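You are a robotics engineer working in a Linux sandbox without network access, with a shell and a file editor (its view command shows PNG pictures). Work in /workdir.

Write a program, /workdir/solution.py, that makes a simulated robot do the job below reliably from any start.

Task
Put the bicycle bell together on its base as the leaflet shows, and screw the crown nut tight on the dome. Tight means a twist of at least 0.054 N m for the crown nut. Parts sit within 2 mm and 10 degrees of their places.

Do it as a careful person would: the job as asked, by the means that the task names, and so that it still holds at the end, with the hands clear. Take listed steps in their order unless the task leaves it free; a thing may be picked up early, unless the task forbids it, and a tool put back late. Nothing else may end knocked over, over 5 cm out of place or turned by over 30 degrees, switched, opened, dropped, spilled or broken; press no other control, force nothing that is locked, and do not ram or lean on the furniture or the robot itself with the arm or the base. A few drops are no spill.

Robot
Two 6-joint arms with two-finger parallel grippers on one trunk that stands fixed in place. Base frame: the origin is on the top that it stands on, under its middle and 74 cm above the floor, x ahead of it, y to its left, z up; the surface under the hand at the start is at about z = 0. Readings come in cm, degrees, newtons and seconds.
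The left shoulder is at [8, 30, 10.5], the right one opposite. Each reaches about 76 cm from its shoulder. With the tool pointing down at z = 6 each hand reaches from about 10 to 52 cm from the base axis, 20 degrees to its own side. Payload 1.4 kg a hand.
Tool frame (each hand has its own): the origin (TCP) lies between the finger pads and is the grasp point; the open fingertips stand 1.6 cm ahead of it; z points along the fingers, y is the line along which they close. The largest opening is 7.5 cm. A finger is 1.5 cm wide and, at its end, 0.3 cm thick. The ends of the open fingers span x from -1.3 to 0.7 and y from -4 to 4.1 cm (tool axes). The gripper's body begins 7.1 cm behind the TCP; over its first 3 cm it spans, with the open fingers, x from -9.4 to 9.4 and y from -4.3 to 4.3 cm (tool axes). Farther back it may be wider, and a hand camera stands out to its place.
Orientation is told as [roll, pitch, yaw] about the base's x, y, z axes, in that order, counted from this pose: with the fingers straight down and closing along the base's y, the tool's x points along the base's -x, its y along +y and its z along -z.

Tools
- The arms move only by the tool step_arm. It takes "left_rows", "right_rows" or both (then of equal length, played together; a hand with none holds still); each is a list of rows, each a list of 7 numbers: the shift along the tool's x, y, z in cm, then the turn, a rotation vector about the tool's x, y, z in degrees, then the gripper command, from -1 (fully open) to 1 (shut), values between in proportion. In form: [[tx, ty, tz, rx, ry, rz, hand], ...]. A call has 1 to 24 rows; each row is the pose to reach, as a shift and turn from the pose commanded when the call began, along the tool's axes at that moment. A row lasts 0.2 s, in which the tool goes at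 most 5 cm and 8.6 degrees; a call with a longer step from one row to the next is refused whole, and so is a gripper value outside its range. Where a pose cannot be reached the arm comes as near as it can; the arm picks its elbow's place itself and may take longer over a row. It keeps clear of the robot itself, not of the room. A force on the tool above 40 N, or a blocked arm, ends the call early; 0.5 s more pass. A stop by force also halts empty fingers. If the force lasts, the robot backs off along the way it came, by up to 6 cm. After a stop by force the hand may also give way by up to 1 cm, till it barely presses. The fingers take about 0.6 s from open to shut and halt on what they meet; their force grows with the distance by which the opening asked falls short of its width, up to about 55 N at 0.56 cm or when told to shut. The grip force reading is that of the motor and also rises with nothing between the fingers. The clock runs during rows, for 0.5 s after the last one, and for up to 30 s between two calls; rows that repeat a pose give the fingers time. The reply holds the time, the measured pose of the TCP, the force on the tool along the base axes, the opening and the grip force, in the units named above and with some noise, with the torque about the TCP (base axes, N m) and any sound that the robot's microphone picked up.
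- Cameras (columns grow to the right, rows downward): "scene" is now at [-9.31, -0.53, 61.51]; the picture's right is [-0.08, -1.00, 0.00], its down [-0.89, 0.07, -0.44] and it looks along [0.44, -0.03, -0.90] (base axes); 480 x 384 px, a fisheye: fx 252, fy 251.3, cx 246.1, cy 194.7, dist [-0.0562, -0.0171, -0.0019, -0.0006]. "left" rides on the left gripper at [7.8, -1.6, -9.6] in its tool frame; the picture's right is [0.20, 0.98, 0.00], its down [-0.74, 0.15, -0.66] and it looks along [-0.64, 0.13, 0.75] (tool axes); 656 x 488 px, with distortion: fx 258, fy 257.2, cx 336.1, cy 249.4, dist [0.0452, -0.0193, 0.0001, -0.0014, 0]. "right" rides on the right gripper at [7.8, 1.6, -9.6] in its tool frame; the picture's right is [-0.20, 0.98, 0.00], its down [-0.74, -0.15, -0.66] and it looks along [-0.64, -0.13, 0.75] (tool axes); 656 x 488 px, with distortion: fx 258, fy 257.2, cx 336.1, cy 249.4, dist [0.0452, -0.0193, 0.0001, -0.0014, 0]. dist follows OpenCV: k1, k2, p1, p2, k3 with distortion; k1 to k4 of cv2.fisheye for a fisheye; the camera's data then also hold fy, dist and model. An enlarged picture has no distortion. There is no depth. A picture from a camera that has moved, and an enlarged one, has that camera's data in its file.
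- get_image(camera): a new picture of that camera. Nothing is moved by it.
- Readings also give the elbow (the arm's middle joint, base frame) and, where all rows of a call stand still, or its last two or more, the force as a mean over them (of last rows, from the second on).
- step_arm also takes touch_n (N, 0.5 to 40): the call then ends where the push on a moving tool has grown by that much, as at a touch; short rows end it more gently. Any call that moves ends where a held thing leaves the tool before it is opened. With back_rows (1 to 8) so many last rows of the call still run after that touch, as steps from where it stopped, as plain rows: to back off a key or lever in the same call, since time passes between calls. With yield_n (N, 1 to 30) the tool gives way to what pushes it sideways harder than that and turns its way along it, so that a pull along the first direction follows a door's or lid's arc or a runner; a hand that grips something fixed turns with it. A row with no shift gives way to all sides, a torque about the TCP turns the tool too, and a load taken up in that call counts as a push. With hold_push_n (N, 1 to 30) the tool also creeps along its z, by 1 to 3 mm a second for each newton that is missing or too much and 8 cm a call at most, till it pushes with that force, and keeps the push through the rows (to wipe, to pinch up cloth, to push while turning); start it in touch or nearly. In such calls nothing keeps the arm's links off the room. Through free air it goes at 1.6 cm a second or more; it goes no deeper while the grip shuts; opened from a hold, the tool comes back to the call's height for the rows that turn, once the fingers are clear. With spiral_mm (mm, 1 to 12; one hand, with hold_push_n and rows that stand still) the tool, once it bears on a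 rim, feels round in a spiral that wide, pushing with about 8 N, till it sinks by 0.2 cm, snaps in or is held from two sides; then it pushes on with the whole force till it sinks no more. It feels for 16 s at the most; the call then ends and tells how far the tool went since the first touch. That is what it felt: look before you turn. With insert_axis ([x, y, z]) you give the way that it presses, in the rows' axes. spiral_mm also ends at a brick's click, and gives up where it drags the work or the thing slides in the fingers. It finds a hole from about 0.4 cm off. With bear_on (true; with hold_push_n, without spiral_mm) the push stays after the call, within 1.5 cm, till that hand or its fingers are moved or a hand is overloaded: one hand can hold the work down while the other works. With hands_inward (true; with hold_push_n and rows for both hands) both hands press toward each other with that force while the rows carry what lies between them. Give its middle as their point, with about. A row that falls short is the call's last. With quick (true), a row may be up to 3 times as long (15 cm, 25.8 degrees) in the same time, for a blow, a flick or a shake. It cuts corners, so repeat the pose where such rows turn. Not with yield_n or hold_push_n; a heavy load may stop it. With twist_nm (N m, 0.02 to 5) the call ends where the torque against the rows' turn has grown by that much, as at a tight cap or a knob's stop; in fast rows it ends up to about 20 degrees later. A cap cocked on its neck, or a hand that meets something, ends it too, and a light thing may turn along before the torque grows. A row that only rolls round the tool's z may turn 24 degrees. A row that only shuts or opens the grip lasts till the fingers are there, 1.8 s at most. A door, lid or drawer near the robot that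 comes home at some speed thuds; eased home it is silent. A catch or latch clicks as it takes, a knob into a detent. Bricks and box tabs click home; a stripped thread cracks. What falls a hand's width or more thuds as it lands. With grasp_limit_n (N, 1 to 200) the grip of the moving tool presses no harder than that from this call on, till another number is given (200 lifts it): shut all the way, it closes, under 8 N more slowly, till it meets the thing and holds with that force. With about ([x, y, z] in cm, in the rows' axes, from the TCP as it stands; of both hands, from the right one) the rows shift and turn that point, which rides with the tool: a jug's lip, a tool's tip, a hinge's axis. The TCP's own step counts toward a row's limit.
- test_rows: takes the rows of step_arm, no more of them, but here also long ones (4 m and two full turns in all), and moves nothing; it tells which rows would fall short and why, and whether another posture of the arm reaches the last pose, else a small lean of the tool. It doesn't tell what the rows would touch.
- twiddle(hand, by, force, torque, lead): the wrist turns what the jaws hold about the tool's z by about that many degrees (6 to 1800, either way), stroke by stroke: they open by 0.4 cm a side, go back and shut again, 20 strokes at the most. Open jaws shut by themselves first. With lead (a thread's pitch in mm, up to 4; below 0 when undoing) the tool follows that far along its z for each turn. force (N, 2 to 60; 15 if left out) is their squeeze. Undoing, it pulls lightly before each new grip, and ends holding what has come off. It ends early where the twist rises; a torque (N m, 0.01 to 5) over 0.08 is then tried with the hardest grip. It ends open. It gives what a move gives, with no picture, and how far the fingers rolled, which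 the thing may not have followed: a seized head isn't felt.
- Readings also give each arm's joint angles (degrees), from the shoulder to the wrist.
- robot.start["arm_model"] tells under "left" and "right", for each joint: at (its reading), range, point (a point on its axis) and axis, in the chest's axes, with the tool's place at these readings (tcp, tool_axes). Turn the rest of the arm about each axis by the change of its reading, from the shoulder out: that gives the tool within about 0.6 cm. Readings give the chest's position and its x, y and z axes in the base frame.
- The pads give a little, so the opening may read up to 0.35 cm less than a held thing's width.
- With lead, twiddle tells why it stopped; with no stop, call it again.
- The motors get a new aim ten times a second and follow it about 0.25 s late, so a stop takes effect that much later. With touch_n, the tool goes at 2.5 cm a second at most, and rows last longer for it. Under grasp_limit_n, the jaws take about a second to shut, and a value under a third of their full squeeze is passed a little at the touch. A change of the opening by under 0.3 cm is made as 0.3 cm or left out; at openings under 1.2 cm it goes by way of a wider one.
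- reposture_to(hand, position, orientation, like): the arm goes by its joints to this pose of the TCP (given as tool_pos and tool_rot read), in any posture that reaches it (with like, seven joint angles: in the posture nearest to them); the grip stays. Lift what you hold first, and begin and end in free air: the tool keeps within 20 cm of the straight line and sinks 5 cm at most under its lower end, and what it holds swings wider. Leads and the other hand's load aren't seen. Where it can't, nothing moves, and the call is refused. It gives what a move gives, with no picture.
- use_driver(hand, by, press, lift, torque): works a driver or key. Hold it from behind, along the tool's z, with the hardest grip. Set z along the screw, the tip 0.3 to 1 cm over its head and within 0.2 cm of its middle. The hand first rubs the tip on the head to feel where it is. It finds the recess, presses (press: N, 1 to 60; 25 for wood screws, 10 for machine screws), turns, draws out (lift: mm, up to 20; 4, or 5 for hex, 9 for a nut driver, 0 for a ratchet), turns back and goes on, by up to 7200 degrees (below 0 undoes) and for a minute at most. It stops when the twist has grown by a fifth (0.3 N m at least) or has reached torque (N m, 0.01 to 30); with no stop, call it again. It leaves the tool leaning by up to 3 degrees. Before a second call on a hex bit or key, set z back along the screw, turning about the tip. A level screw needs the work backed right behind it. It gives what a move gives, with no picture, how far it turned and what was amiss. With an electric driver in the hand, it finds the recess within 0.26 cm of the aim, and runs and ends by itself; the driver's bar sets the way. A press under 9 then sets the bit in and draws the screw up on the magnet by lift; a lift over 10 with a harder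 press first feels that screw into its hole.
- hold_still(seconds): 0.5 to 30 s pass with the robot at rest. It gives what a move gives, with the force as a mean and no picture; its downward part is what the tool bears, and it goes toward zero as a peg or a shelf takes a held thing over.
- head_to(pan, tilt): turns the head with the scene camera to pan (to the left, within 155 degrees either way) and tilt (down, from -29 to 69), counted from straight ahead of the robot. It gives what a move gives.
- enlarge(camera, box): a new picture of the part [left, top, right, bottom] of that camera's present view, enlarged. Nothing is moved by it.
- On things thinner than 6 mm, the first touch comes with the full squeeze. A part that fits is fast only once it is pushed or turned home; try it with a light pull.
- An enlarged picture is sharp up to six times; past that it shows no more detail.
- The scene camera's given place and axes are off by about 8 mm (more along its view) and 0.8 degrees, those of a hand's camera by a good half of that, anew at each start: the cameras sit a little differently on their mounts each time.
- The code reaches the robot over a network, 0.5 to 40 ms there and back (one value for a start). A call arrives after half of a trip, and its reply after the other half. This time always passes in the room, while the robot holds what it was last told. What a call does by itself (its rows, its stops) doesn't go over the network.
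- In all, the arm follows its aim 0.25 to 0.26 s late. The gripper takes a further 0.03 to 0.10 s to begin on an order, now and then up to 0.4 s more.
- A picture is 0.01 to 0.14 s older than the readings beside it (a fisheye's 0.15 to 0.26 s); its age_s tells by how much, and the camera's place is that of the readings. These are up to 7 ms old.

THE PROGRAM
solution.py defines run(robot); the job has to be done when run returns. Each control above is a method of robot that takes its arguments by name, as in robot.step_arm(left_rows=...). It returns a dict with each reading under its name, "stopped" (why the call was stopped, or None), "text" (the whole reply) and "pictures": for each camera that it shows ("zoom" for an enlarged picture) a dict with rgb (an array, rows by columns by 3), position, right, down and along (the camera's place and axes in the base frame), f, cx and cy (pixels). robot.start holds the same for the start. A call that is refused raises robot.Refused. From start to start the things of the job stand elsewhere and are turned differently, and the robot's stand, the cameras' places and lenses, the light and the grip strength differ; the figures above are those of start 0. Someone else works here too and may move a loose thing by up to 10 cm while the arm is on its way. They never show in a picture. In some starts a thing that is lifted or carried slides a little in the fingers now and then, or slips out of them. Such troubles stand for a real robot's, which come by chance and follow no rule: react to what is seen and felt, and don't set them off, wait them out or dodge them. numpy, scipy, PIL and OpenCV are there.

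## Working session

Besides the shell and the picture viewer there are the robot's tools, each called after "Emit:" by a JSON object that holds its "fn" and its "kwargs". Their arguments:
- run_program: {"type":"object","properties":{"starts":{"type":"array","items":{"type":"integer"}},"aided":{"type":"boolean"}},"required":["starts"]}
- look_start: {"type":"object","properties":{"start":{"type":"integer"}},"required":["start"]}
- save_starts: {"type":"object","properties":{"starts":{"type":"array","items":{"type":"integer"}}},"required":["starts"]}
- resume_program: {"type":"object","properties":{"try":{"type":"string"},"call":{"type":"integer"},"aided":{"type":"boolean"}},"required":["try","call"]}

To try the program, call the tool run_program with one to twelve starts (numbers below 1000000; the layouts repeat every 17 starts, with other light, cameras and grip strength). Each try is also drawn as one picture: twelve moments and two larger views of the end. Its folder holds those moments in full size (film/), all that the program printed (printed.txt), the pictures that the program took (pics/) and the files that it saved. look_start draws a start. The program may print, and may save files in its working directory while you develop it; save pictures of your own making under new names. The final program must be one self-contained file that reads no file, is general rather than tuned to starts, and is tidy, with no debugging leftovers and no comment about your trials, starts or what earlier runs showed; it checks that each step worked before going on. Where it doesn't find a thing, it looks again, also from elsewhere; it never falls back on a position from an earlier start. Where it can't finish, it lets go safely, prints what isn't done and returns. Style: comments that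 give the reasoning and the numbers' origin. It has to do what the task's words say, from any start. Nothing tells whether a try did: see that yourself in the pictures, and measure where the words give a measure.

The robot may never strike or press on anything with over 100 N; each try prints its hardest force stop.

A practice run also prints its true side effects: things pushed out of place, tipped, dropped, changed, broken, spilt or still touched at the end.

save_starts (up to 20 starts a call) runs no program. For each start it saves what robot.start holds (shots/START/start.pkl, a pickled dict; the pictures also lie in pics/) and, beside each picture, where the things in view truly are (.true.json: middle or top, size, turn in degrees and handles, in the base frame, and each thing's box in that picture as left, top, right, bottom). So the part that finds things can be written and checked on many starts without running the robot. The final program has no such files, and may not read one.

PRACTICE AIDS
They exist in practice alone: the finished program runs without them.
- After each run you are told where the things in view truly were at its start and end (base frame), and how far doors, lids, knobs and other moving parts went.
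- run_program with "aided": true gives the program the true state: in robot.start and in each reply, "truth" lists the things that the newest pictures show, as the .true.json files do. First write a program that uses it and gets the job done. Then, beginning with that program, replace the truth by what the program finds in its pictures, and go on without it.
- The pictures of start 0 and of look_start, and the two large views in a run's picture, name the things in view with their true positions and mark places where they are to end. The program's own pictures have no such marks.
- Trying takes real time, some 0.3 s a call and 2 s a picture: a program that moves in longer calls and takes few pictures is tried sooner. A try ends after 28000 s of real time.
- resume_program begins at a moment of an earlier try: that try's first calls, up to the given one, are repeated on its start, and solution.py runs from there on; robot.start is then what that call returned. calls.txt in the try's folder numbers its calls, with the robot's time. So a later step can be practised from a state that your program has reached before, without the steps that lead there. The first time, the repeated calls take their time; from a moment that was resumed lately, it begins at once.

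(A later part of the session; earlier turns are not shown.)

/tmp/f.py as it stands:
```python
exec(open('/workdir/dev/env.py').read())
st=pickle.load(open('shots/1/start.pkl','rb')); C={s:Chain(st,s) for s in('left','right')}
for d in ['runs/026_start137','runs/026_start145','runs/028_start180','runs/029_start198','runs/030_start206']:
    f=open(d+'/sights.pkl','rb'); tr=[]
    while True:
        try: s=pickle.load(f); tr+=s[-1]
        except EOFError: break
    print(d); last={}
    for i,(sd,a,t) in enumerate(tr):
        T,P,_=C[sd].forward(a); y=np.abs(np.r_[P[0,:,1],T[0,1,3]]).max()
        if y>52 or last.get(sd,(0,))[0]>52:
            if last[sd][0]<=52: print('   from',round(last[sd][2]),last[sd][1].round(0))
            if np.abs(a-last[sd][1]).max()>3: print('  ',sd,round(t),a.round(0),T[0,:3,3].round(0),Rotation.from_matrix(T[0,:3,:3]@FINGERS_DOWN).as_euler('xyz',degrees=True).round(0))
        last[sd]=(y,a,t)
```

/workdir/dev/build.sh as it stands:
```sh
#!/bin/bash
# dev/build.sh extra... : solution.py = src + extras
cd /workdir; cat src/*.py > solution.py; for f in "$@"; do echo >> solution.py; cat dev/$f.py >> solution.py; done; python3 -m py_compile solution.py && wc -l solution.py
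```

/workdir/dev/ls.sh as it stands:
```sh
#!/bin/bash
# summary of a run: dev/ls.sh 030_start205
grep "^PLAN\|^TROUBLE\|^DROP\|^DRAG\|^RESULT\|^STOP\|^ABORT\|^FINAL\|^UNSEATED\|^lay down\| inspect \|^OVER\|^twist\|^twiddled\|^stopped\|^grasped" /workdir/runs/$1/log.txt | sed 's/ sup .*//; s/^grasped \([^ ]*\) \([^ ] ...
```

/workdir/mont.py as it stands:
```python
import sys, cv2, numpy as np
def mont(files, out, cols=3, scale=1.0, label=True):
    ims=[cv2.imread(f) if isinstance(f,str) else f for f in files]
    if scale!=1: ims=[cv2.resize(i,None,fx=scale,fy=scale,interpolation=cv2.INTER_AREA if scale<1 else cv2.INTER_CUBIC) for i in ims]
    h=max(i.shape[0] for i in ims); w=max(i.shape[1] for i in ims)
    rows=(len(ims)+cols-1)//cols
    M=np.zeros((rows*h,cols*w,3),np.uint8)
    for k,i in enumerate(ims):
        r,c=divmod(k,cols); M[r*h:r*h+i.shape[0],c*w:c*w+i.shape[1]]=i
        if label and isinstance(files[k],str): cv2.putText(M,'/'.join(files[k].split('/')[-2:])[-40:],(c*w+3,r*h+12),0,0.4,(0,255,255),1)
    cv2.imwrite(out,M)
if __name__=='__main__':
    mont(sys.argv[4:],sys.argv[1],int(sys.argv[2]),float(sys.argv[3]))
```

```bash
cd /workdir && dev/build.sh x3 && rm -rf dev/src_032 && cp -r src dev/src_032 && tail -3 solution.py | cut -c1-100 && df -h /workdir | tail -1
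```

```text
2684 solution.py
    elif w[0]=='ribs': pass
    else: log(*w)
def truth(robot,name): return ([t for t in robot.start['truth'] if t['name']==name]+[None])[0]
/dev/vda        252G   11G   71G  13% /
```

Emit:
{"fn": "run_program", "kwargs": {"starts": [221,224,226,228,229,230,231,232,233,234,235,237]}}

```text
start 221: the program ran to its end; ended at 1266 s after 1129 calls; force stops 0; side effects: none; picture: runs/032_start221/film.png
truly, at the start (base frame, cm): thumb lever middle [38.7, 11.5, 2.2], turned -90.0 degrees; rotor arm middle [22.1, -1.4, 1.0], turned -146.0 degrees; bell dome middle [34.1, -20.1, 1.7], turned -92.0 degrees; crown nut middle [42.3, -5.4, 1.4], turned 138.0 degrees; bell leaflet middle [57.9, 7.7, 13.3], turned -85.0 degrees; bell base middle [33.0, -2.0, 5.7], turned -90.0 degrees; bell board middle [33.0, -2.0, 1.0], turned -90.0 degrees
truly, at the end (base frame, cm): thumb lever middle [30.8, -2.1, 7.6], turned -92.0 degrees; bell dome middle [32.9, -2.1, 8.6], turned -17.0 degrees; crown nut middle [32.9, -2.1, 10.2], turned -19.0 degrees; bell base middle [32.9, -2.1, 5.6], turned -91.0 degrees; bell board middle [33.0, -2.0, 1.0], turned -90.0 degrees; inner tube box middle [44.0, 75.0, -4.8], turned -97.0 degrees
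The crown nut is tight: the wrist felt 0.11 N m.
The bell is put together.

start 224: the program ran to its end; ended at 1576 s after 1395 calls; force stops 0; side effects: none; picture: runs/032_start224/film.png
truly, at the start (base frame, cm): thumb lever middle [33.7, 11.5, 2.2], turned -90.0 degrees; rotor arm middle [15.6, -2.8, 1.0], turned 74.0 degrees; bell dome middle [28.8, -22.9, 1.1], turned -7.0 degrees; crown nut middle [35.3, 19.1, 0.5], turned -52.0 degrees; bell leaflet middle [52.4, 10.3, 13.3], turned -93.0 degrees; bell base middle [28.0, -2.0, 5.7], turned -90.0 degrees; bell board middle [28.0, -2.0, 1.0], turned -90.0 degrees
truly, at the end (base frame, cm): thumb lever middle [26.0, -1.9, 7.6], turned -92.0 degrees; bell dome middle [28.1, -1.9, 8.6], turned 117.0 degrees; crown nut middle [28.1, -1.9, 10.2], turned 81.0 degrees; bell base middle [28.1, -1.9, 5.6], turned -91.0 degrees; bell board middle [28.0, -2.0, 1.0], turned -90.0 degrees; bell leaflet middle [52.4, 10.3, 13.3], turned -93.0 degrees; inner tube box middle [39.0, 75.0, -4.8], turned -97.0 degrees
At the lever spring: the lever spring isn't where it was seen.
At the crown nut: the right camera doesn't find the base where it was.
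The crown nut is tight: the wrist felt 0.12 N m.
The bell is put together.

start 226: the program ran to its end; ended at 1323 s after 1135 calls; force stops 0; side effects: none; picture: runs/032_start226/film.png
truly, at the start (base frame, cm): rotor arm middle [22.0, -7.1, 1.0], turned -135.0 degrees; bell dome middle [31.0, -31.9, 1.1], turned 55.0 degrees; crown nut middle [36.1, 8.6, 0.5], turned -165.0 degrees; bell base middle [33.0, -12.0, 5.7], turned -90.0 degrees; bell board middle [33.0, -12.0, 1.0], turned -90.0 degrees; bell leaflet middle [58.8, -5.1, 13.3], turned -95.0 degrees; inner tube box middle [44.0, 65.0, -4.8], turned -97.0 degrees
truly, at the end (base frame, cm): thumb lever middle [30.8, -11.7, 7.6], turned -94.0 degrees; bell dome middle [32.9, -11.8, 8.6], turned 118.0 degrees; crown nut middle [32.9, -11.8, 10.2], turned -22.0 degrees; bell base middle [32.9, -11.8, 5.6], turned -91.0 degrees; bell board middle [32.9, -11.9, 1.0], turned -90.0 degrees; inner tube box middle [44.0, 65.0, -4.8], turned -97.0 degrees; inner tube box middle [44.0, 74.5, -4.8], turned -90.0 degrees
The crown nut is tight: the wrist felt 0.12 N m.
The bell is put together.

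start 228: the program ran to its end; ended at 1039 s after 899 calls; force stops 0; side effects: none; picture: runs/032_start228/film.png
truly, at the start (base frame, cm): thumb lever middle [38.7, 21.5, 2.2], turned -90.0 degrees; lever spring middle [35.2, 30.9, 0.3], turned 67.0 degrees; double gear middle [32.0, 21.5, 1.8], turned -90.0 degrees; keeper link middle [32.0, 16.5, 1.9], turned 0.0 degrees; rotor arm middle [18.1, 16.3, 1.0], turned -119.0 degrees; bell dome middle [34.0, -10.2, 1.7], turned -136.0 degrees; crown nut middle [40.5, 12.0, 1.4], turned 30.0 degrees; bell leaflet middle [57.6, 13.5, 13.3], turned -90.0 degrees; bell base middle [33.0, 8.0, 5.7], turned -90.0 degrees; bell board middle [33.0, 8.0, 1.0], turned -90.0 degrees
truly, at the end (base frame, cm): thumb lever middle [30.9, 8.0, 7.6], turned -90.0 degrees; lever spring middle [33.1, 9.2, 7.7], turned 9.0 degrees; double gear middle [33.3, 6.6, 7.4], turned -83.0 degrees; keeper link middle [32.5, 7.3, 7.9], turned -42.0 degrees; bell dome middle [33.0, 8.0, 8.6], turned 1.0 degrees; crown nut middle [33.0, 8.0, 10.2], turned 46.0 degrees; bell base middle [33.0, 8.0, 5.6], turned -90.0 degrees; bell board middle [33.0, 8.0, 1.0], turned -90.0 degrees; bell leaflet middle [57.6, 13.5, 13.3], turned -90.0 degrees
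The crown nut is tight: the wrist felt 0.12 N m.
The bell is put together.

start 229: the program ran to its end; ended at 1306 s after 1154 calls; force stops 0; side effects: none; picture: runs/032_start229/film.png
truly, at the start (base frame, cm): thumb lever middle [28.7, 1.5, 2.2], turned -90.0 degrees; rotor arm middle [16.4, -12.9, 1.9], turned -117.0 degrees; bell dome middle [23.8, -30.5, 1.6], turned 77.0 degrees; bell base middle [23.0, -12.0, 5.7], turned -90.0 degrees; bell board middle [23.0, -12.0, 1.0], turned -90.0 degrees; bell leaflet middle [48.2, -2.2, 13.3], turned -93.0 degrees; inner tube box middle [34.0, 65.0, -4.8], turned -97.0 degrees
truly, at the end (base frame, cm): thumb lever middle [21.0, -12.0, 7.6], turned -91.0 degrees; bell dome middle [23.1, -12.0, 8.5], turned 105.0 degrees; crown nut middle [23.1, -12.0, 10.2], turned -76.0 degrees; bell base middle [23.1, -12.0, 5.6], turned -91.0 degrees; bell board middle [23.1, -12.0, 1.0], turned -90.0 degrees; inner tube box middle [34.0, 65.0, -4.8], turned -97.0 degrees; bell leaflet middle [48.2, -2.2, 13.3], turned -93.0 degrees
At the bell dome: the right hand stopped short (stopped in row 7 (right hand): the held thing left the tool; the commanded pose is now the measured one).
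The crown nut is tight: the wrist felt 0.07 N m.
The bell is put together.

start 230: the program ran to its end; ended at 1831 s after 1554 calls; force stops 0; side effects: none; picture: runs/032_start230/film.png
truly, at the start (base frame, cm): lever spring middle [38.8, 7.7, 0.3], turned 74.0 degrees; rotor arm middle [20.7, -10.2, 1.9], turned -64.0 degrees; bell dome middle [29.2, -17.8, 2.0], turned 12.0 degrees; crown nut middle [36.3, -29.8, 0.5], turned -20.0 degrees; bell leaflet middle [52.8, -11.4, 13.3], turned -87.0 degrees; bell base middle [28.0, -7.0, 5.7], turned -90.0 degrees; bell board middle [28.0, -7.0, 1.0], turned -90.0 degrees; inner tube box middle [39.0, 70.0, -4.8], turned -97.0 degrees
truly, at the end (base frame, cm): thumb lever middle [25.7, -7.0, 7.6], turned -92.0 degrees; lever spring middle [27.9, -5.8, 7.7], turned -173.0 degrees; bell dome middle [27.8, -7.0, 8.5], turned 72.0 degrees; crown nut middle [27.8, -7.0, 10.2], turned -174.0 degrees; bell base middle [27.8, -7.0, 5.6], turned -92.0 degrees; bell board middle [27.9, -7.0, 1.0], turned -90.0 degrees; inner tube box middle [39.0, 70.0, -4.8], turned -97.0 degrees; bell leaflet middle [52.8, -11.4, 13.3], turned -87.0 degrees
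The crown nut is tight: the wrist felt 0.10 N m.
At the crown nut: the left camera doesn't find the base where it was.
The bell is put together.

start 231: the program ran to its end; ended at 1181 s after 993 calls; force stops 0; side effects: none; picture: runs/032_start231/film.png
truly, at the start (base frame, cm): thumb lever middle [33.7, 6.5, 2.2], turned -90.0 degrees; lever spring middle [38.8, -17.6, 0.9], turned 148.0 degrees; rotor arm middle [14.6, 4.5, 1.0], turned 157.0 degrees; bell dome middle [31.8, -29.8, 1.1], turned -12.0 degrees; crown nut middle [34.7, -9.2, 1.4], turned 136.0 degrees; bell leaflet middle [51.8, -12.6, 13.3], turned -93.0 degrees; bell base middle [28.0, -7.0, 5.7], turned -90.0 degrees; bell board middle [28.0, -7.0, 1.0], turned -90.0 degrees; inner tube box middle [39.0, 70.0, -4.8], turned -97.0 degrees
truly, at the end (base frame, cm): thumb lever middle [25.9, -6.9, 7.6], turned -91.0 degrees; bell dome middle [28.0, -6.9, 8.6], turned 123.0 degrees; crown nut middle [28.0, -6.9, 10.2], turned -24.0 degrees; bell base middle [28.0, -6.9, 5.6], turned -90.0 degrees; bell board middle [28.0, -7.0, 1.0], turned -90.0 degrees; inner tube box middle [39.0, 70.0, -4.8], turned -97.0 degrees; bell leaflet middle [51.8, -12.6, 13.3], turned -93.0 degrees
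The crown nut is tight: the wrist felt 0.09 N m.
The bell is put together.

start 232: the program ran to its end; ended at 1647 s after 1194 calls; force stops 0; side effects: none; picture: runs/032_start232/film.png
truly, at the start (base frame, cm): thumb lever middle [38.7, 16.5, 2.2], turned -90.0 degrees; lever spring middle [36.8, -14.9, 0.8], turned 104.0 degrees; double gear middle [32.0, 16.5, 1.8], turned -90.0 degrees; rotor arm middle [19.2, 5.6, 1.0], turned -121.0 degrees; bell dome middle [38.5, -8.5, 2.0], turned -90.0 degrees; crown nut middle [32.2, 24.9, 0.5], turned 154.0 degrees; bell base middle [33.0, 3.0, 5.7], turned -90.0 degrees; bell board middle [33.0, 3.0, 1.0], turned -90.0 degrees; bell leaflet middle [58.4, -0.1, 13.3], turned -79.0 degrees
truly, at the end (base frame, cm): thumb lever middle [30.9, 3.0, 7.6], turned -90.0 degrees; double gear middle [33.3, 1.7, 7.4], turned 169.0 degrees; bell dome middle [33.0, 3.1, 8.6], turned -42.0 degrees; crown nut middle [33.0, 3.1, 10.2], turned -131.0 degrees; bell base middle [33.0, 3.1, 5.6], turned -90.0 degrees; bell board middle [33.0, 3.0, 1.0], turned -90.0 degrees
At the keeper link: the keeper link can't go in as it is held.
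At the crown nut: the left hand stopped short (out of reach).
At the crown nut: the left hand stopped short (out of reach).
The crown nut is tight: the wrist felt 0.14 N m.
The bell is put together.

start 233: the program ran to its end; ended at 1175 s after 987 calls; force stops 0; side effects: none; picture: runs/032_start233/film.png
truly, at the start (base frame, cm): thumb lever middle [38.7, 11.5, 2.2], turned -90.0 degrees; lever spring middle [41.8, -13.4, 1.2], turned -153.0 degrees; bell dome middle [31.6, -23.5, 1.1], turned 118.0 degrees; crown nut middle [42.9, -8.2, 1.4], turned -7.0 degrees; bell leaflet middle [57.0, -9.3, 13.3], turned -89.0 degrees; bell base middle [33.0, -2.0, 5.7], turned -90.0 degrees; bell board middle [33.0, -2.0, 1.0], turned -90.0 degrees
truly, at the end (base frame, cm): thumb lever middle [30.9, -2.0, 7.6], turned -92.0 degrees; bell dome middle [33.0, -2.0, 8.6], turned -146.0 degrees; crown nut middle [33.0, -2.0, 10.2], turned 176.0 degrees; bell base middle [33.0, -2.0, 5.6], turned -90.0 degrees; bell board middle [33.0, -2.0, 1.0], turned -90.0 degrees; inner tube box middle [44.0, 75.0, -4.8], turned -97.0 degrees; bell leaflet middle [57.0, -9.3, 13.3], turned -89.0 degrees
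The crown nut is tight: the wrist felt 0.14 N m.
The bell is put together.

start 234: the program ran to its end; ended at 1526 s after 1352 calls; force stops 0; side effects: none; picture: runs/032_start234/film.png
truly, at the start (base frame, cm): thumb lever middle [38.7, 11.5, 2.2], turned -90.0 degrees; lever spring middle [31.8, 17.2, 0.3], turned 1.0 degrees; bell dome middle [32.9, -13.0, 2.0], turned 65.0 degrees; crown nut middle [44.0, 8.2, 0.7], turned 91.0 degrees; bell leaflet middle [58.1, -8.0, 13.3], turned -88.0 degrees; bell base middle [33.0, -2.0, 5.7], turned -90.0 degrees; bell board middle [33.0, -2.0, 1.0], turned -90.0 degrees
truly, at the end (base frame, cm): thumb lever middle [30.9, -1.8, 7.6], turned -91.0 degrees; lever spring middle [33.1, -0.6, 7.7], turned 8.0 degrees; bell dome middle [33.0, -1.8, 8.6], turned 163.0 degrees; crown nut middle [33.0, -1.8, 10.2], turned 11.0 degrees; bell base middle [33.0, -1.8, 5.6], turned -91.0 degrees; bell board middle [33.0, -1.9, 1.0], turned -90.0 degrees; inner tube box middle [44.0, 75.0, -4.8], turned -97.0 degrees
At the crown nut: the nut doesn't take the thread.
The crown nut is tight: the wrist felt 0.12 N m.
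The bell is put together.

start 235: the program did not end by itself; ended at 594 s after 565 calls; force stops 0; side effects: bel striker0 is still touched; picture: runs/032_start235/film.png
truly, at the start (base frame, cm): thumb lever middle [38.7, 21.5, 2.2], turned -90.0 degrees; lever spring middle [37.0, -10.4, 0.3], turned 68.0 degrees; rotor arm middle [18.9, 3.2, 1.0], turned 62.0 degrees; bell dome middle [41.5, 8.6, 2.0], turned -95.0 degrees; bell base middle [33.0, 8.0, 5.6], turned -90.0 degrees; bell board middle [33.0, 8.0, 1.0], turned -90.0 degrees; bell leaflet middle [59.1, 3.9, 13.3], turned -82.0 degrees
truly, at the end (base frame, cm): thumb lever middle [30.9, 7.9, 7.6], turned -90.0 degrees; lever spring middle [33.0, 9.2, 7.7], turned 10.0 degrees; double gear middle [33.3, 6.6, 7.4], turned 179.0 degrees; keeper link middle [32.5, 7.3, 7.9], turned -39.0 degrees; rotor arm middle [33.0, 8.0, 8.1], turned 90.0 degrees; striker ring middle [32.8, 9.6, 11.2], turned 179.0 degrees; striker ring middle [26.8, -5.5, 1.9], turned -90.0 degrees; bell dome middle [41.5, 8.6, 2.0], turned -95.0 degrees; crown nut middle [32.5, -6.2, 1.4], turned -134.0 degrees; bell base middle [33.0, 8.0, 5.7], turned -90.0 degrees; bell board middle [33.0, 8.0, 1.0], turned -90.0 degrees; bell leaflet middle [59.1, 3.9, 13.3], turned -82.0 degrees

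start 237: the program ran to its end; ended at 1694 s after 984 calls; force stops 0; side effects: none; picture: runs/032_start237/film.png
truly, at the start (base frame, cm): rotor arm middle [6.8, -4.6, 1.0], turned -90.0 degrees; bell dome middle [28.0, -20.0, 1.1], turned -133.0 degrees; crown nut middle [32.0, -8.6, 1.4], turned -66.0 degrees; bell leaflet middle [45.0, -3.0, 13.3], turned -91.0 degrees; bell base middle [23.0, 3.0, 5.7], turned -90.0 degrees; bell board middle [23.0, 3.0, 1.0], turned -90.0 degrees
truly, at the end (base frame, cm): bell dome middle [28.0, -20.0, 1.1], turned -133.0 degrees; bell base middle [23.0, 3.0, 5.7], turned -90.0 degrees; bell board middle [23.0, 3.0, 1.0], turned -90.0 degrees; bell leaflet middle [45.0, -3.0, 13.3], turned -91.0 degrees
At the lever spring: the lever spring isn't to be found.
At the lever spring: the lever spring isn't to be found.
Not done, as the lever spring can't be put in. Not in place: lever spring, bell dome, crown nut.
```

```bash
cd /workdir; ls runs/032_start235 | grep -v '^n[0-9]' ; tail -20 runs/032_start235/printed.txt; tail -8 runs/032_start235/calls.txt | cut -c1-250; tail -12 runs/032_start235/log.txt | cut -c1-220
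```

```text
calls.txt
film
film.png
log.txt
pics
printed.txt
sights.pkl
solution.py
558 584.4 s step_arm
559 584.7 s test_rows
560 589.8 s step_arm
561 590.1 s test_rows
562 593.8 s step_arm
563 593.9 s test_rows
564 593.9 s enlarge
565 594.0 s enlarge
#248 t574 c156 part first striker ring sup 0.75 n 366 [-0.01 -0.01 -0.03  0.    0.01 -0.15]
   slide [ 0.04  0.01 -0.07]
   miss [-0.03  0.03 -1.01] False 0.0
#249 t580 c156 orient left sup 0.78 n 134 [-0.12 -0.06  0.06 -0.08  0.09 -0.24]
#250 t580 c156 part first striker ring sup 0.76 n 363 [-0.03 -0.01  0.04 -0.    0.02 -0.16]
   slide [ 0.07  0.02 -0.1 ]
   miss [-0.07 -0.03  0.07] False 0.0
grasped 1.2 1.3 [-0.11 -0.02  0.01  0.02 -0.03 -0.2 ]
stand by right 7.218269756346247 39.02899407425294
#251 t594 c157 base left sup 0.80 n 143 [0.05 0.05 0.05 0.08 0.01 0.1 ]
#252 t594 c157 base right sup 0.86 n 184 [-0.04 -0.06  0.01 -0.02  0.04  0.06]
#253 t594 c158 watch first striker ring sup 0.79 n 474 [ 0.   -0.05 -0.12  0.07  0.23  0.  ]
```

```bash
cd /workdir && W=200 dev/ls.sh 032_start237 | head -80
```

```text
#28 t78 c37 inspect thumb lever 1.20 t0
PLAN thumb lever left m3.56 sl0.0 pl1.40 as0.00 [29.5 16.92 1.74] t0 [-0. -0. 0.] [0. 0. 0.] [-2.65 0. 0.12]
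grasped 1.36 1.4
FINAL thumb lever [-0.03 -0. -0. -0.1 0.07 -0.01] 0.7730682250100984
#63 t146 c50 inspect lever spring 0.89 t0
PLAN lever spring left m2.66 sl0.0 pl1.40 as0.00 [21.15 -6.5 0.94] t0 [ -0. -0. -81.] [0. 0. 9.] [0.9 0. 0.18]
grasped 0.53 0.58
FINAL lever spring [-0.03 0.04 0.02 -0.41 -0.16 -0.24] 0.7766431051213151
#102 t226 c62 inspect double gear 2.67 t0
PLAN double gear left m3.69 sl0.0 pl1.40 as0.00 [21.98 16.6 1.51] t0 [-0. 0. 7.] [ 0. 0. -69.] [0. 0. 0.25]
grasped 1.71 1.8
FINAL double gear [-0.02 -0.01 0.02 0.01 0.23 -0. ] 0.7633126146770104
#141 t362 c137 inspect keeper link 1.99 t0
PLAN keeper link right m2.96 sl0.0 pl1.40 as0.00 [22.02 12.07 1.73] t0 [-0. -5. 90.] [-0. -5. 50.] [0. 0.23 0.04]
grasped 2.76 2.88
FINAL keeper link [ 0. 0.02 0.01 -0.15 -0.06 0.24] 0.9377341801111443
#182 t436 c154 inspect rotor arm 1.29 t0
PLAN rotor arm left m3.54 sl0.0 pl1.40 as0.00 [ 6.76 -4.65 0.03] t0 [ -0. -0. -90.] [ 0. 0. -90.] [0. 0. 0.85]
grasped 1.01 1.11
FINAL rotor arm [ 0.02 0.02 0.04 0.48 -0.02 0.27] 0.8202012564705914
#227 t521 c166 inspect first striker ring 1.48 t0
PLAN first striker ring left m3.73 sl0.0 pl1.28 as0.00 [16.83 -5.43 1.72] t0 [ 0. -0. -0.] [ 0. 0. -89.] [ 0. 0. -0.04]
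grasped 1.23 1.3
FINAL first striker ring [-0.12 0.01 -0.02 0.09 -2.29 -0. ] 0.806272377659008
#262 t618 c203 inspect second striker ring 1.39 t0
PLAN second striker ring left m3.67 sl0.0 pl1.40 as0.00 [ 16.83 -10.43 1.73] t0 [-0. -0. 0.] [ 0. 0. -89.] [ 0. 0. -0.04]
grasped 1.23 1.3
FINAL second striker ring [ 0.05 -0.04 0.03 0. 0.18 0. ] 0.821347624231459
UNSEATED lever spring
#301 t726 c255 inspect lever spring 0.04 t104
#303 t760 c290 inspect lever spring 0.08 t10
#305 t795 c315 inspect lever spring 0.12 t140
#307 t822 c329 inspect lever spring 0.10 t93
#309 t846 c343 inspect lever spring 0.02 t104
#311 t867 c359 inspect lever spring 0.07 t136
#313 t894 c372 inspect lever spring 0.01 t18
#315 t913 c386 inspect lever spring 0.02 t137
#317 t937 c399 inspect lever spring -0.00 t104
#321 t984 c423 inspect lever spring 0.00 t0
#325 t1028 c445 inspect lever spring 0.01 t83
#327 t1050 c458 inspect lever spring 0.08 t141
#330 t1087 c472 inspect lever spring -0.00 t68
#333 t1125 c487 inspect lever spring 0.01 t117
TROUBLE lever spring the lever spring isn't to be found
#341 t1248 c564 inspect lever spring 0.10 t139
#343 t1278 c592 inspect lever spring 0.06 t32
#345 t1315 c606 inspect lever spring 0.07 t93
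#347 t1339 c625 inspect lever spring 0.05 t61
#349 t1372 c640 inspect lever spring 0.01 t11
#351 t1403 c654 inspect lever spring -0.02 t0
#353 t1422 c666 inspect lever spring 0.05 t111
#355 t1442 c685 inspect lever spring 0.04 t137
#357 t1470 c702 inspect lever spring 0.01 t146
#364 t1558 c742 inspect lever spring -0.00 t97
#367 t1595 c760 inspect lever spring -0.01 t0
TROUBLE lever spring the lever spring isn't to be found
```

```bash
cd /workdir && grep -n -E "watch lever spring|EARLIER lever spring|FINAL|UNSEAT" runs/032_start237/log.txt | cut -c1-170; grep -n -A32 "FINAL second striker" runs/032_start237/log.txt | cut -c1-170; ls runs/032_start237/n29[0-9]* runs/032_start237/n30[0-3]*
```

```text
87:FINAL thumb lever [-0.03 -0.   -0.   -0.1   0.07 -0.01] 0.7730682250100984
116:#72 t182 c53 watch lever spring sup 0.74 n 452 [-0.07 -0.06 -0.    1.26 -0.32 -0.63]
117:#73 t182 c54 watch lever spring sup 0.74 n 455 [-0.01  0.    0.04  2.25 -0.29 -0.33]
122:#76 t185 c54 watch lever spring sup 0.77 n 445 [-0.05 -0.   -0.06  0.34  0.23  0.  ]
126:#79 t187 c54 watch lever spring sup 0.78 n 435 [ 0.04  0.02  0.01 -1.39 -0.09  0.19]
130:#82 t193 c54 watch lever spring sup 0.79 n 442 [-0.05 -0.1   0.02 -1.26 -0.16 -0.17]
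134:#85 t199 c54 watch lever spring sup 0.77 n 442 [ 0.08  0.04 -0.04  0.28  0.15  0.42]
138:#88 t205 c55 watch lever spring sup 0.77 n 441 [-0.02  0.   -0.01 -0.54 -0.16 -0.17]
142:#91 t207 c55 watch lever spring sup 0.76 n 398 [-0.02 -0.    0.02 -0.31  0.14 -0.04]
147:#94 t208 c55 watch lever spring sup 0.75 n 400 [ 0.04 -0.   -0.02 -0.44  0.02  0.13]
151:#97 t212 c56 watch lever spring sup 0.78 n 464 [-0.03  0.04  0.02 -0.41 -0.16 -0.24]
152:FINAL lever spring [-0.03  0.04  0.02 -0.41 -0.16 -0.24] 0.7766431051213151
215:FINAL double gear [-0.02 -0.01  0.02  0.01  0.23 -0.  ] 0.7633126146770104
218:#137 t339 c132 watch lever spring sup 0.80 n 506 [ 0.   -0.    0.01  0.99  0.27 -0.18]
219:EARLIER lever spring [-0.03  0.04  0.03  0.58  0.11 -0.29] 0.8005846858162657
282:FINAL keeper link [ 0.    0.02  0.01 -0.15 -0.06  0.24] 0.9377341801111443
285:#177 t415 c145 watch lever spring sup 0.75 n 521 [ 0.05  0.01 -0.01 -2.   -0.18  0.16]
286:EARLIER lever spring [ 0.02  0.05  0.02 -1.42 -0.07 -0.17] 0.7480504723872844
354:FINAL rotor arm [ 0.02  0.02  0.04  0.48 -0.02  0.27] 0.8202012564705914
357:#221 t503 c161 watch lever spring sup 0.76 n 389 [-0.    0.    0.    1.87  0.36 -0.42]
358:EARLIER lever spring [ 0.02  0.05  0.02  0.45  0.28 -0.64] 0.761872487021703
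412:FINAL first striker ring [-0.12  0.01 -0.02  0.09 -2.29 -0.  ] 0.806272377659008
415:#255 t601 c198 watch lever spring sup 0.75 n 368 [ 0.    0.   -0.   -0.34 -0.25  0.1 ]
416:EARLIER lever spring [ 0.02  0.05  0.02  0.11  0.03 -0.46] 0.7483369416983627
475:FINAL second striker ring [ 0.05 -0.04  0.03  0.    0.18  0.  ] 0.821347624231459
478:#293 t707 c237 watch lever spring sup 0.79 n 332 [ 0.   -0.04 -0.1  -6.66 -2.73  0.88]
479:EARLIER lever spring [ 0.02  0.01 -0.08 -6.56 -2.67  0.37] 0.7899926530482152
480:UNSEATED lever spring
475:FINAL second striker ring [ 0.05 -0.04  0.03  0.    0.18  0.  ] 0.821347624231459
476-#292 t707 c236 watch thumb lever sup 0.83 n 311 [-0.   -0.   -0.   -0.27  0.13  0.01]
477-EARLIER thumb lever [-0.02  0.   -0.   -0.32  0.06  0.05] 0.82641703089468
478-#293 t707 c237 watch lever spring sup 0.79 n 332 [ 0.   -0.04 -0.1  -6.66 -2.73  0.88]
479-EARLIER lever spring [ 0.02  0.01 -0.08 -6.56 -2.67  0.37] 0.7899926530482152
480-UNSEATED lever spring
481-#294 t707 c237 watch double gear sup 0.75 n 323 [-0.    0.   -0.    0.28 -0.24 -0.  ]
482-EARLIER double gear [ 0.    0.01  0.02  0.04  0.21 -0.  ] 0.7464856399666756
483-#295 t707 c238 watch keeper link sup 0.88 n 363 [-0.    0.   -0.   -0.15  0.21  0.33]
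484-EARLIER keeper link [ 0.    0.02  0.01  0.12 -0.05 -0.07] 0.8751482827931741
485-#296 t707 c238 watch rotor arm sup 0.79 n 325 [-0.01  0.02 -0.01  0.7   2.72  0.09]
486-EARLIER rotor arm [0.01 0.02 0.04 0.81 0.2  0.43] 0.7942264567827614
487-#297 t707 c239 watch first striker ring sup 0.82 n 441 [ 0.06 -0.    0.05 -0.16  1.71  0.  ]
488-EARLIER first striker ring [-0.06  0.01  0.04 -0.07 -0.58  0.  ] 0.8239705470032798
489-#298 t720 c239 check base  sup 0.73 n 237 [ 0.01 -0.01  0.    0.   -0.   -0.  ]
490-still bell dome 0.28
491-#299 t720 c240 scan bell dome 0.78 sup 0.66 n 224 [   4.56  -22.7    -4.95 -177.35  -30.67   -0.09]
492-still crown nut 1.47
493-#300 t726 c240 orient left sup 0.88 n 272 [ 0.   -0.17 -0.1  -0.18 -0.11 -0.21]
494-#301 t726 c255 inspect lever spring 0.04 t104 sup 0.53 n 236 [  0.02   0.06   0.21 103.96   5.25   4.06]
495-#302 t760 c265 orient right sup 0.88 n 262 [-0.11 -0.33 -0.03  0.17 -0.01  0.03]
496-#303 t760 c290 inspect lever spring 0.08 t10 sup 0.57 n 309 [  -0.09    0.19    0.46   -1.48   14.22 -164.77]
497-#304 t795 c291 orient left sup 0.83 n 209 [ 0.11 -0.09 -0.04  0.15 -0.09  0.09]
498-#305 t795 c315 inspect lever spring 0.12 t140 sup 0.77 n 285 [  -0.86   -0.48    4.25 -145.16  -58.82   52.72]
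499-#306 t822 c316 orient left sup 0.87 n 264 [ 0.02 -0.01 -0.05 -0.13 -0.28  0.06]
500-#307 t822 c329 inspect lever spring 0.10 t93 sup 0.97 n 141 [ -3.09  -0.77   0.94  72.89 -70.1  -69.37]
501-#308 t846 c329 orient right sup 0.72 n 263 [-0.3   0.12 -0.02  0.28 -0.17 -0.01]
502-#309 t846 c343 inspect lever spring 0.02 t104 sup 0.55 n 91 [ 2.93  0.98  0.09 79.29 79.82 62.3 ]
503-#310 t867 c343 orient right sup 0.91 n 90 [ 0.02  0.72 -0.52  0.26 -0.11  0.79]
504-#311 t867 c359 inspect lever spring 0.07 t136 sup 0.61 n 328 [ -1.38   1.44   0.77 136.08   8.99  -3.91]
505-#312 t894 c360 orient left sup 0.85 n 201 [ 0.01 -0.09 -0.06  0.2  -0.09  0.02]
506-#313 t894 c372 inspect lever spring 0.01 t18 sup 0.37 n 350 [ 0.32  0.02  0.54 14.78 13.78 89.34]
507-#314 t913 c373 orient left sup 0.77 n 204 [ 0.07 -0.1   0.06  0.15  0.04  0.1 ]
runs/032_start237/n292.pkl
runs/032_start237/n292_0.jpg
runs/032_start237/n292_1.jpg
runs/032_start237/n296.pkl
runs/032_start237/n296_0.jpg
runs/032_start237/n296_1.jpg
runs/032_start237/n299.pkl
runs/032_start237/n299_0.jpg
runs/032_start237/n301.pkl
runs/032_start237/n301_0.jpg
runs/032_start237/n303.pkl
runs/032_start237/n303_0.jpg
```

```bash
cd /workdir && R=runs/032_start237; python3 mont.py v.png 2 1.0 $R/n292_0.jpg $R/n292_1.jpg $R/n301_0.jpg $R/n303_0.jpg
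```

```text
(no output)
```

View /workdir/v.png

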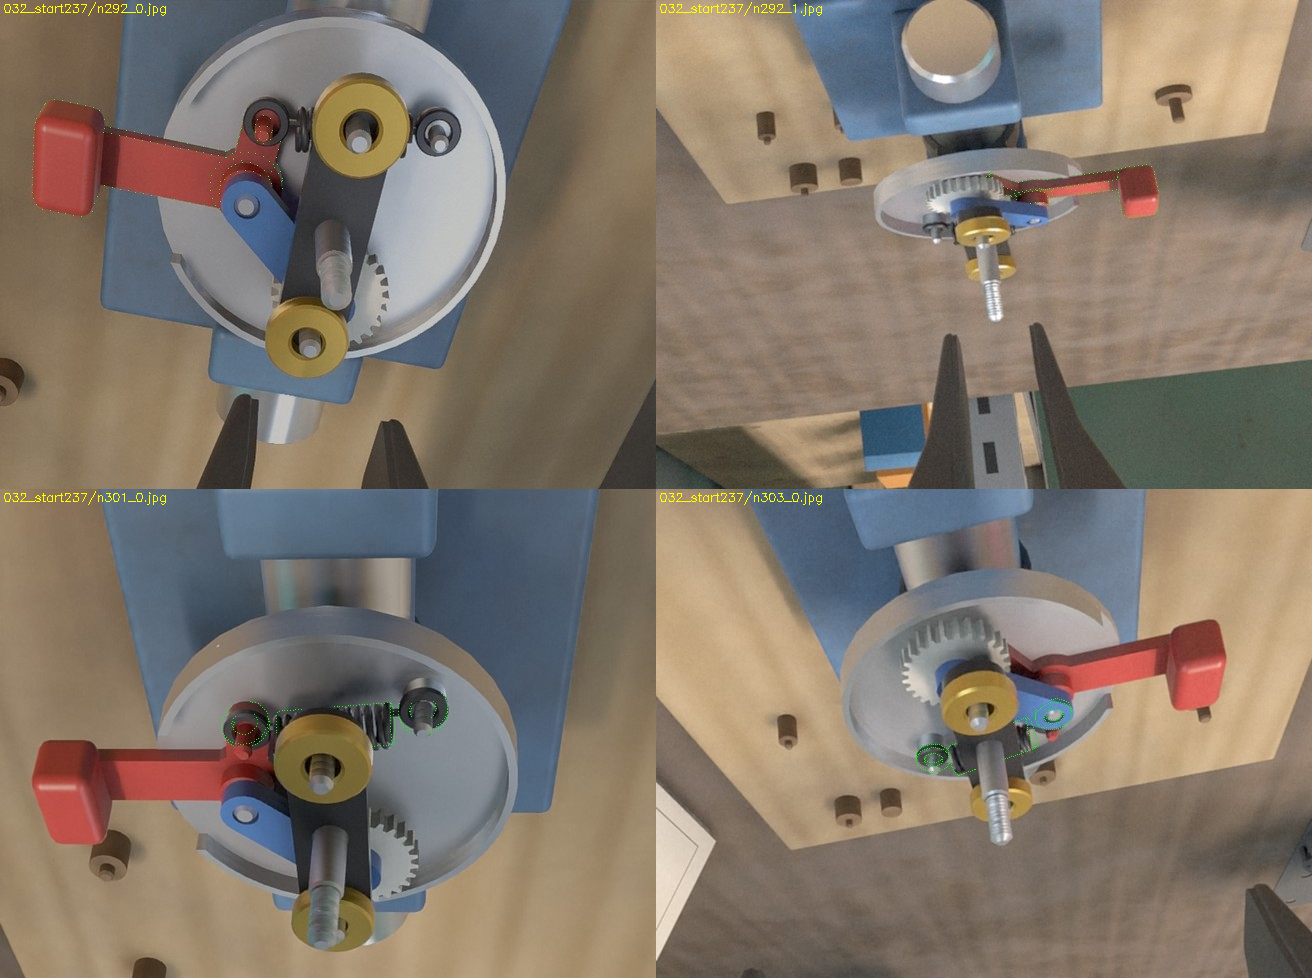

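```bash
cd /workdir && for s in 224 229 230 232 234; do echo "=== $s"; W=170 dev/ls.sh 032_start$s | grep -v -E "^FINAL|^grasped" | awk '/crown nut|TROUBLE|spring|lay down|stopped|dome|link/' | cut -c1-190; done
```

```text
=== 224
#65 t159 c52 inspect lever spring 0.93 t0
PLAN lever spring right m2.55 sl0.0 pl1.40 as0.00 [36.84 1.24 0.93] t0 [ -0. -0. 111.] [0. 0. 9.] [0.9 0. 0.18]
TROUBLE lever spring the lever spring isn't where it was seen
#72 t197 c66 inspect lever spring 0.82 t0
PLAN lever spring left m2.53 sl0.0 pl1.40 as0.00 [34.23 3.7 0.93] t0 [ -0. -0. -68.] [0. 0. 9.] [0.9 0. 0.18]
#136 t358 c105 inspect keeper link 2.14 t0
PLAN keeper link right m3.35 sl0.0 pl1.40 as0.00 [27.17 6.21 1.71] t0 [-0. 0. 89.] [ 0. 0. 49.] [0. 0. 0.04]
#331 t777 c229 inspect bell dome 1.06 t0
PLAN bell dome right m3.80 sl0.0 pl1.40 as0.00 [ 28.59 -23.18 0.03] t0 [ 0. 0. -52.] [ 0. 0. 119.] [0. 0. 0.17]
#376 t847 c240 inspect crown nut 1.24 t0
PLAN crown nut left m3.41 sl0.0 pl1.40 as0.00 [35.66 18.71 0.02] t0 [ 0. -0. -68.] [ 0. 0. -121.] [0. 0. 0.17]
twiddled fingers rolled: 469.0; strokes: 5; stopped: the twist at the wrist rose to the torque asked for height -0.021064438907808736 64.73296026212934 2.2
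TROUBLE crown nut the right camera doesn't find the base where it was
#523 t1451 c279 inspect crown nut 1.06 t0
PLAN crown nut right m3.25 sl0.0 pl1.40 as0.00 [28.11 -2.24 9.67] t0 [ 0. 0. 131.] [ 0. 0. 118.] [0. 0. 0.17]
twiddled fingers rolled: 9.0; strokes: 2; stopped: the twist at the wrist rose to the torque asked for height -0.02173022890864118 -48.62635021065621 2.2
=== 229
#57 t132 c47 inspect lever spring 0.86 t0
PLAN lever spring right m2.65 sl0.0 pl1.28 as0.00 [22.32 -1.78 0.92] t0 [-0. 0. 41.] [0. 0. 9.] [0.9 0. 0.18]
#122 t276 c74 inspect keeper link 1.92 t0
PLAN keeper link right m3.44 sl0.0 pl1.40 as0.00 [22.01 -3.52 1.72] t0 [-0. -0. 90.] [ 0. 0. 49.] [0. 0. 0.04]
#272 t594 c185 inspect bell dome 1.05 t11
PLAN bell dome right m3.66 sl0.0 pl1.40 as0.00 [ 23.85 -30.29 0.54] t11 [ -0. 11. -92.] [ 0. 0. 120.] [0. 0. 0.17]
stopped in row 7 (right hand): the held thing left the tool; the commanded pose is now the measured one']
TROUBLE bell dome the right hand stopped short (stopped in row 7 (right hand): the held thing left the tool; the commanded pose is now the measured one)
#282 t642 c199 inspect bell dome 1.57 t14
PLAN bell dome right m3.62 sl0.0 pl1.40 as0.00 [ 24.19 -29.36 0.68] t14 [ 7. -11. 58.] [ 0. 0. 120.] [0. 0. 0.17]
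#327 t718 c214 inspect crown nut 0.74 t0
PLAN crown nut right m3.80 sl0.0 pl1.40 as0.00 [ 26.84 -24.61 0.9 ] t0 [ 0. -0. 58.] [ 0. 0. 90.] [0. 0. 0.17]
twiddled fingers rolled: 449.0; strokes: 7; stopped: the twist at the wrist rose to the torque asked for height -0.006505475539013261 -3.4081688168741184 2.09
=== 230
#60 t147 c53 inspect lever spring 0.04 t131
#62 t171 c68 inspect lever spring 0.01 t0
#64 t184 c78 inspect lever spring -0.01 t0
#66 t201 c92 inspect lever spring 0.73 t0
PLAN lever spring left m-0.48 sl0.0 pl0.70 as0.00 [39.02 7.67 0.01] t0 [-0. 15. 74.] TURN [0.87 0. 0.18]
lay down lever spring [28.74 17.3 2.06] 0.0
#76 t268 c105 inspect lever spring 0.89 t0
PLAN lever spring left m2.05 sl0.0 pl1.05 as0.00 [28.14 15.9 0.03] t0 [ -11. 0. -119.] [-11. 0. 9.] [ 0. -0.02 0.18]
#158 t507 c198 inspect keeper link 2.06 t0
PLAN keeper link right m3.42 sl0.0 pl1.40 as0.00 [27.13 1.49 1.74] t0 [ 0. 0. 90.] [ 0. 0. 49.] [0. 0. 0.04]
#333 t881 c308 inspect bell dome 0.97 t0
PLAN bell dome right m3.80 sl0.0 pl1.17 as0.00 [ 29.19 -17.85 0.92] t0 [-0. 0. 15.] [ 0. 0. 120.] [0. 0. 0.17]
#375 t951 c318 inspect crown nut 1.06 t0
PLAN crown nut right m3.72 sl0.0 pl1.40 as0.00 [ 36.3 -29.89 0.02] t0 [-0. -0. 53.] [ 0. 0. 105.] [0. 0. 0.17]
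twiddled fingers rolled: 700.0; strokes: 5; stopped: the grip shut on nothing height 0.32418443145488496 -68.00399864857542 2.09
twiddled fingers rolled: 490.0; strokes: 4; stopped: the grip shut on nothing height 0.11056284564585006 -67.58358960948716 2.09
twiddled fingers rolled: 47.0; strokes: 2; stopped: the twist at the wrist rose to the torque asked for height -0.02556753416472546 -23.71241792755109 2.2
TROUBLE crown nut the left camera doesn't find the base where it was
#574 t1810 c369 inspect crown nut 1.08 t0
=== 232
#65 t149 c53 inspect lever spring 0.73 t21
PLAN lever spring right m1.89 sl0.0 pl1.40 as0.00 [ 36.9 -14.55 0.52] t21 [ -6. 0. -77.] [-11. -20. 10.] [ 0.06 -0.03 0.13]
#145 t331 c97 inspect keeper link 2.01 t0
PLAN keeper link left m2.10 sl0.0 pl0.82 as0.00 [31.96 11.72 1.72] t0 [-0. 0. 0.] [ 0. 0. -41.] [ 0.9 0. -0.04]
TROUBLE keeper link the keeper link can't go in as it is held
lay down keeper link [17.11 -4. 1.75] 0.0
#159 t396 c108 inspect keeper link 2.10 t0
PLAN keeper link left m3.02 sl0.0 pl1.40 as0.00 [16.03 -4.29 0.01] t0 [ 0. 0. -90.] [ 0. 0. 49.] [0. 0. 0.04]
#331 t775 c221 inspect bell dome 1.30 t0
PLAN bell dome right m3.36 sl0.0 pl1.40 as0.00 [38.58 -8.23 0.91] t0 [ 0. -10. 11.] [ -0. -10. 60.] [0.07 0. 0.18]
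#371 t838 c232 inspect crown nut 1.18 t0
PLAN crown nut left m3.40 sl0.0 pl1.40 as0.00 [32.11 25.18 0.01] t0 [ 0. -0. -71.] [ 0. 0. -120.] [0. 0. 0.17]
stopped ['time_s: 958.0', 'left hand out of reach, approached as far as the arm can: row 1 (row 1: joint 4 at its end (1 is at the shoulder); short by 0.5 cm and 0.0 degr
TROUBLE crown nut the left hand stopped short (out of reach)
#408 t972 c248 inspect crown nut 1.07 t0
PLAN crown nut left m2.81 sl0.0 pl1.40 as0.00 [33.02 3.21 10.12] t0 [-0. -0. 54.] [ 0. 0. -120.] [0. 0. 0.17]
stopped ['time_s: 1495.7', 'left hand out of reach, approached as far as the arm can: row 1 (row 1: joint 4 at its end (1 is at the shoulder); short by 0.3 cm and 0.0 deg
TROUBLE crown nut the left hand stopped short (out of reach)
#512 t1511 c279 inspect crown nut 1.14 t0
PLAN crown nut left m2.85 sl0.0 pl1.40 as0.00 [33.01 3.21 9.73] t0 [ -0. -0. -135.] [ 0. 0. -120.] [0. 0. 0.17]
twiddled fingers rolled: 1.0; strokes: 2; stopped: the twist at the wrist rose to the torque asked for height 0.0002170838161319466 72.5731481126587 2.09
=== 234
#62 t149 c53 inspect lever spring 0.76 t0
PLAN lever spring left m2.31 sl0.0 pl1.40 as0.00 [31.9 17.32 0.03] t0 [0. 0. 1.] [ 0. 0. 10.] [0.9 0. 0.18]
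#136 t320 c92 inspect keeper link 1.99 t0
PLAN keeper link right m3.22 sl0.0 pl1.40 as0.00 [32.09 6.65 1.74] t0 [ 0. -5. 90.] [-0. -5. 49.] [0. 0.01 0.04]
#303 t669 c199 inspect bell dome 1.28 t0
PLAN bell dome right m3.65 sl0.0 pl1.17 as0.00 [ 33.02 -12.87 0.93] t0 [-0. 0. 6.] [ 0. 0. 120.] [0. 0. 0.17]
#358 t751 c214 inspect crown nut 1.41 t90
PLAN crown nut left m-6.42 sl0.0 pl1.40 as0.00 [44.12 8.52 0.71] t90 [ -2. -20. 1.] TURN [0.36 0. 0.68]
lay down crown nut [16.15 0.88 4.2 ] 56.20860051886789
#370 t814 c226 inspect crown nut 1.10 t89
PLAN crown nut right m-0.19 sl0.0 pl1.40 as0.00 [16.07 -0.21 0.69] t89 [ 1. -39. 80.] TURN [-0.29 0. 0.31]
lay down crown nut [ 15.6 -15.31 2.32] 14.131852094597095
#382 t873 c234 inspect crown nut 1.21 t0
PLAN crown nut right m3.45 sl0.0 pl1.40 as0.00 [ 15.66 -14.32 0.02] t0 [ 0. 0. 110.] [ 0. 0. 120.] [0. 0. 0.17]
twiddled fingers rolled: 180.0; strokes: 2; stopped: the grip shut on nothing height 0.6117272458190985 -69.97246792442458 2.13
TROUBLE crown nut the nut doesn't take the thread
#424 t967 c258 inspect crown nut 0.00 t32
#426 t992 c268 inspect crown nut 0.89 t90
PLAN crown nut right m-0.26 sl0.0 pl1.40 as0.00 [10.55 1.65 0.7 ] t90 [ 2. -40. 137.] TURN [-0.29 0. 0.31]
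lay down crown nut [ 15.56 -15.25 2.33] 11.75389216592845
#436 t1038 c277 inspect crown nut 1.20 t0
PLAN crown nut right m3.46 sl0.0 pl1.40 as0.00 [ 15.7 -14.5 0.02] t0 [-0. -0. 33.] [ 0. 0. 120.] [0. 0. 0.17]
twiddled fingers rolled: 495.0; strokes: 5; stopped: the twist at the wrist rose to the torque asked for height -0.007323773741068962 -5.660551954473667 2.21
```

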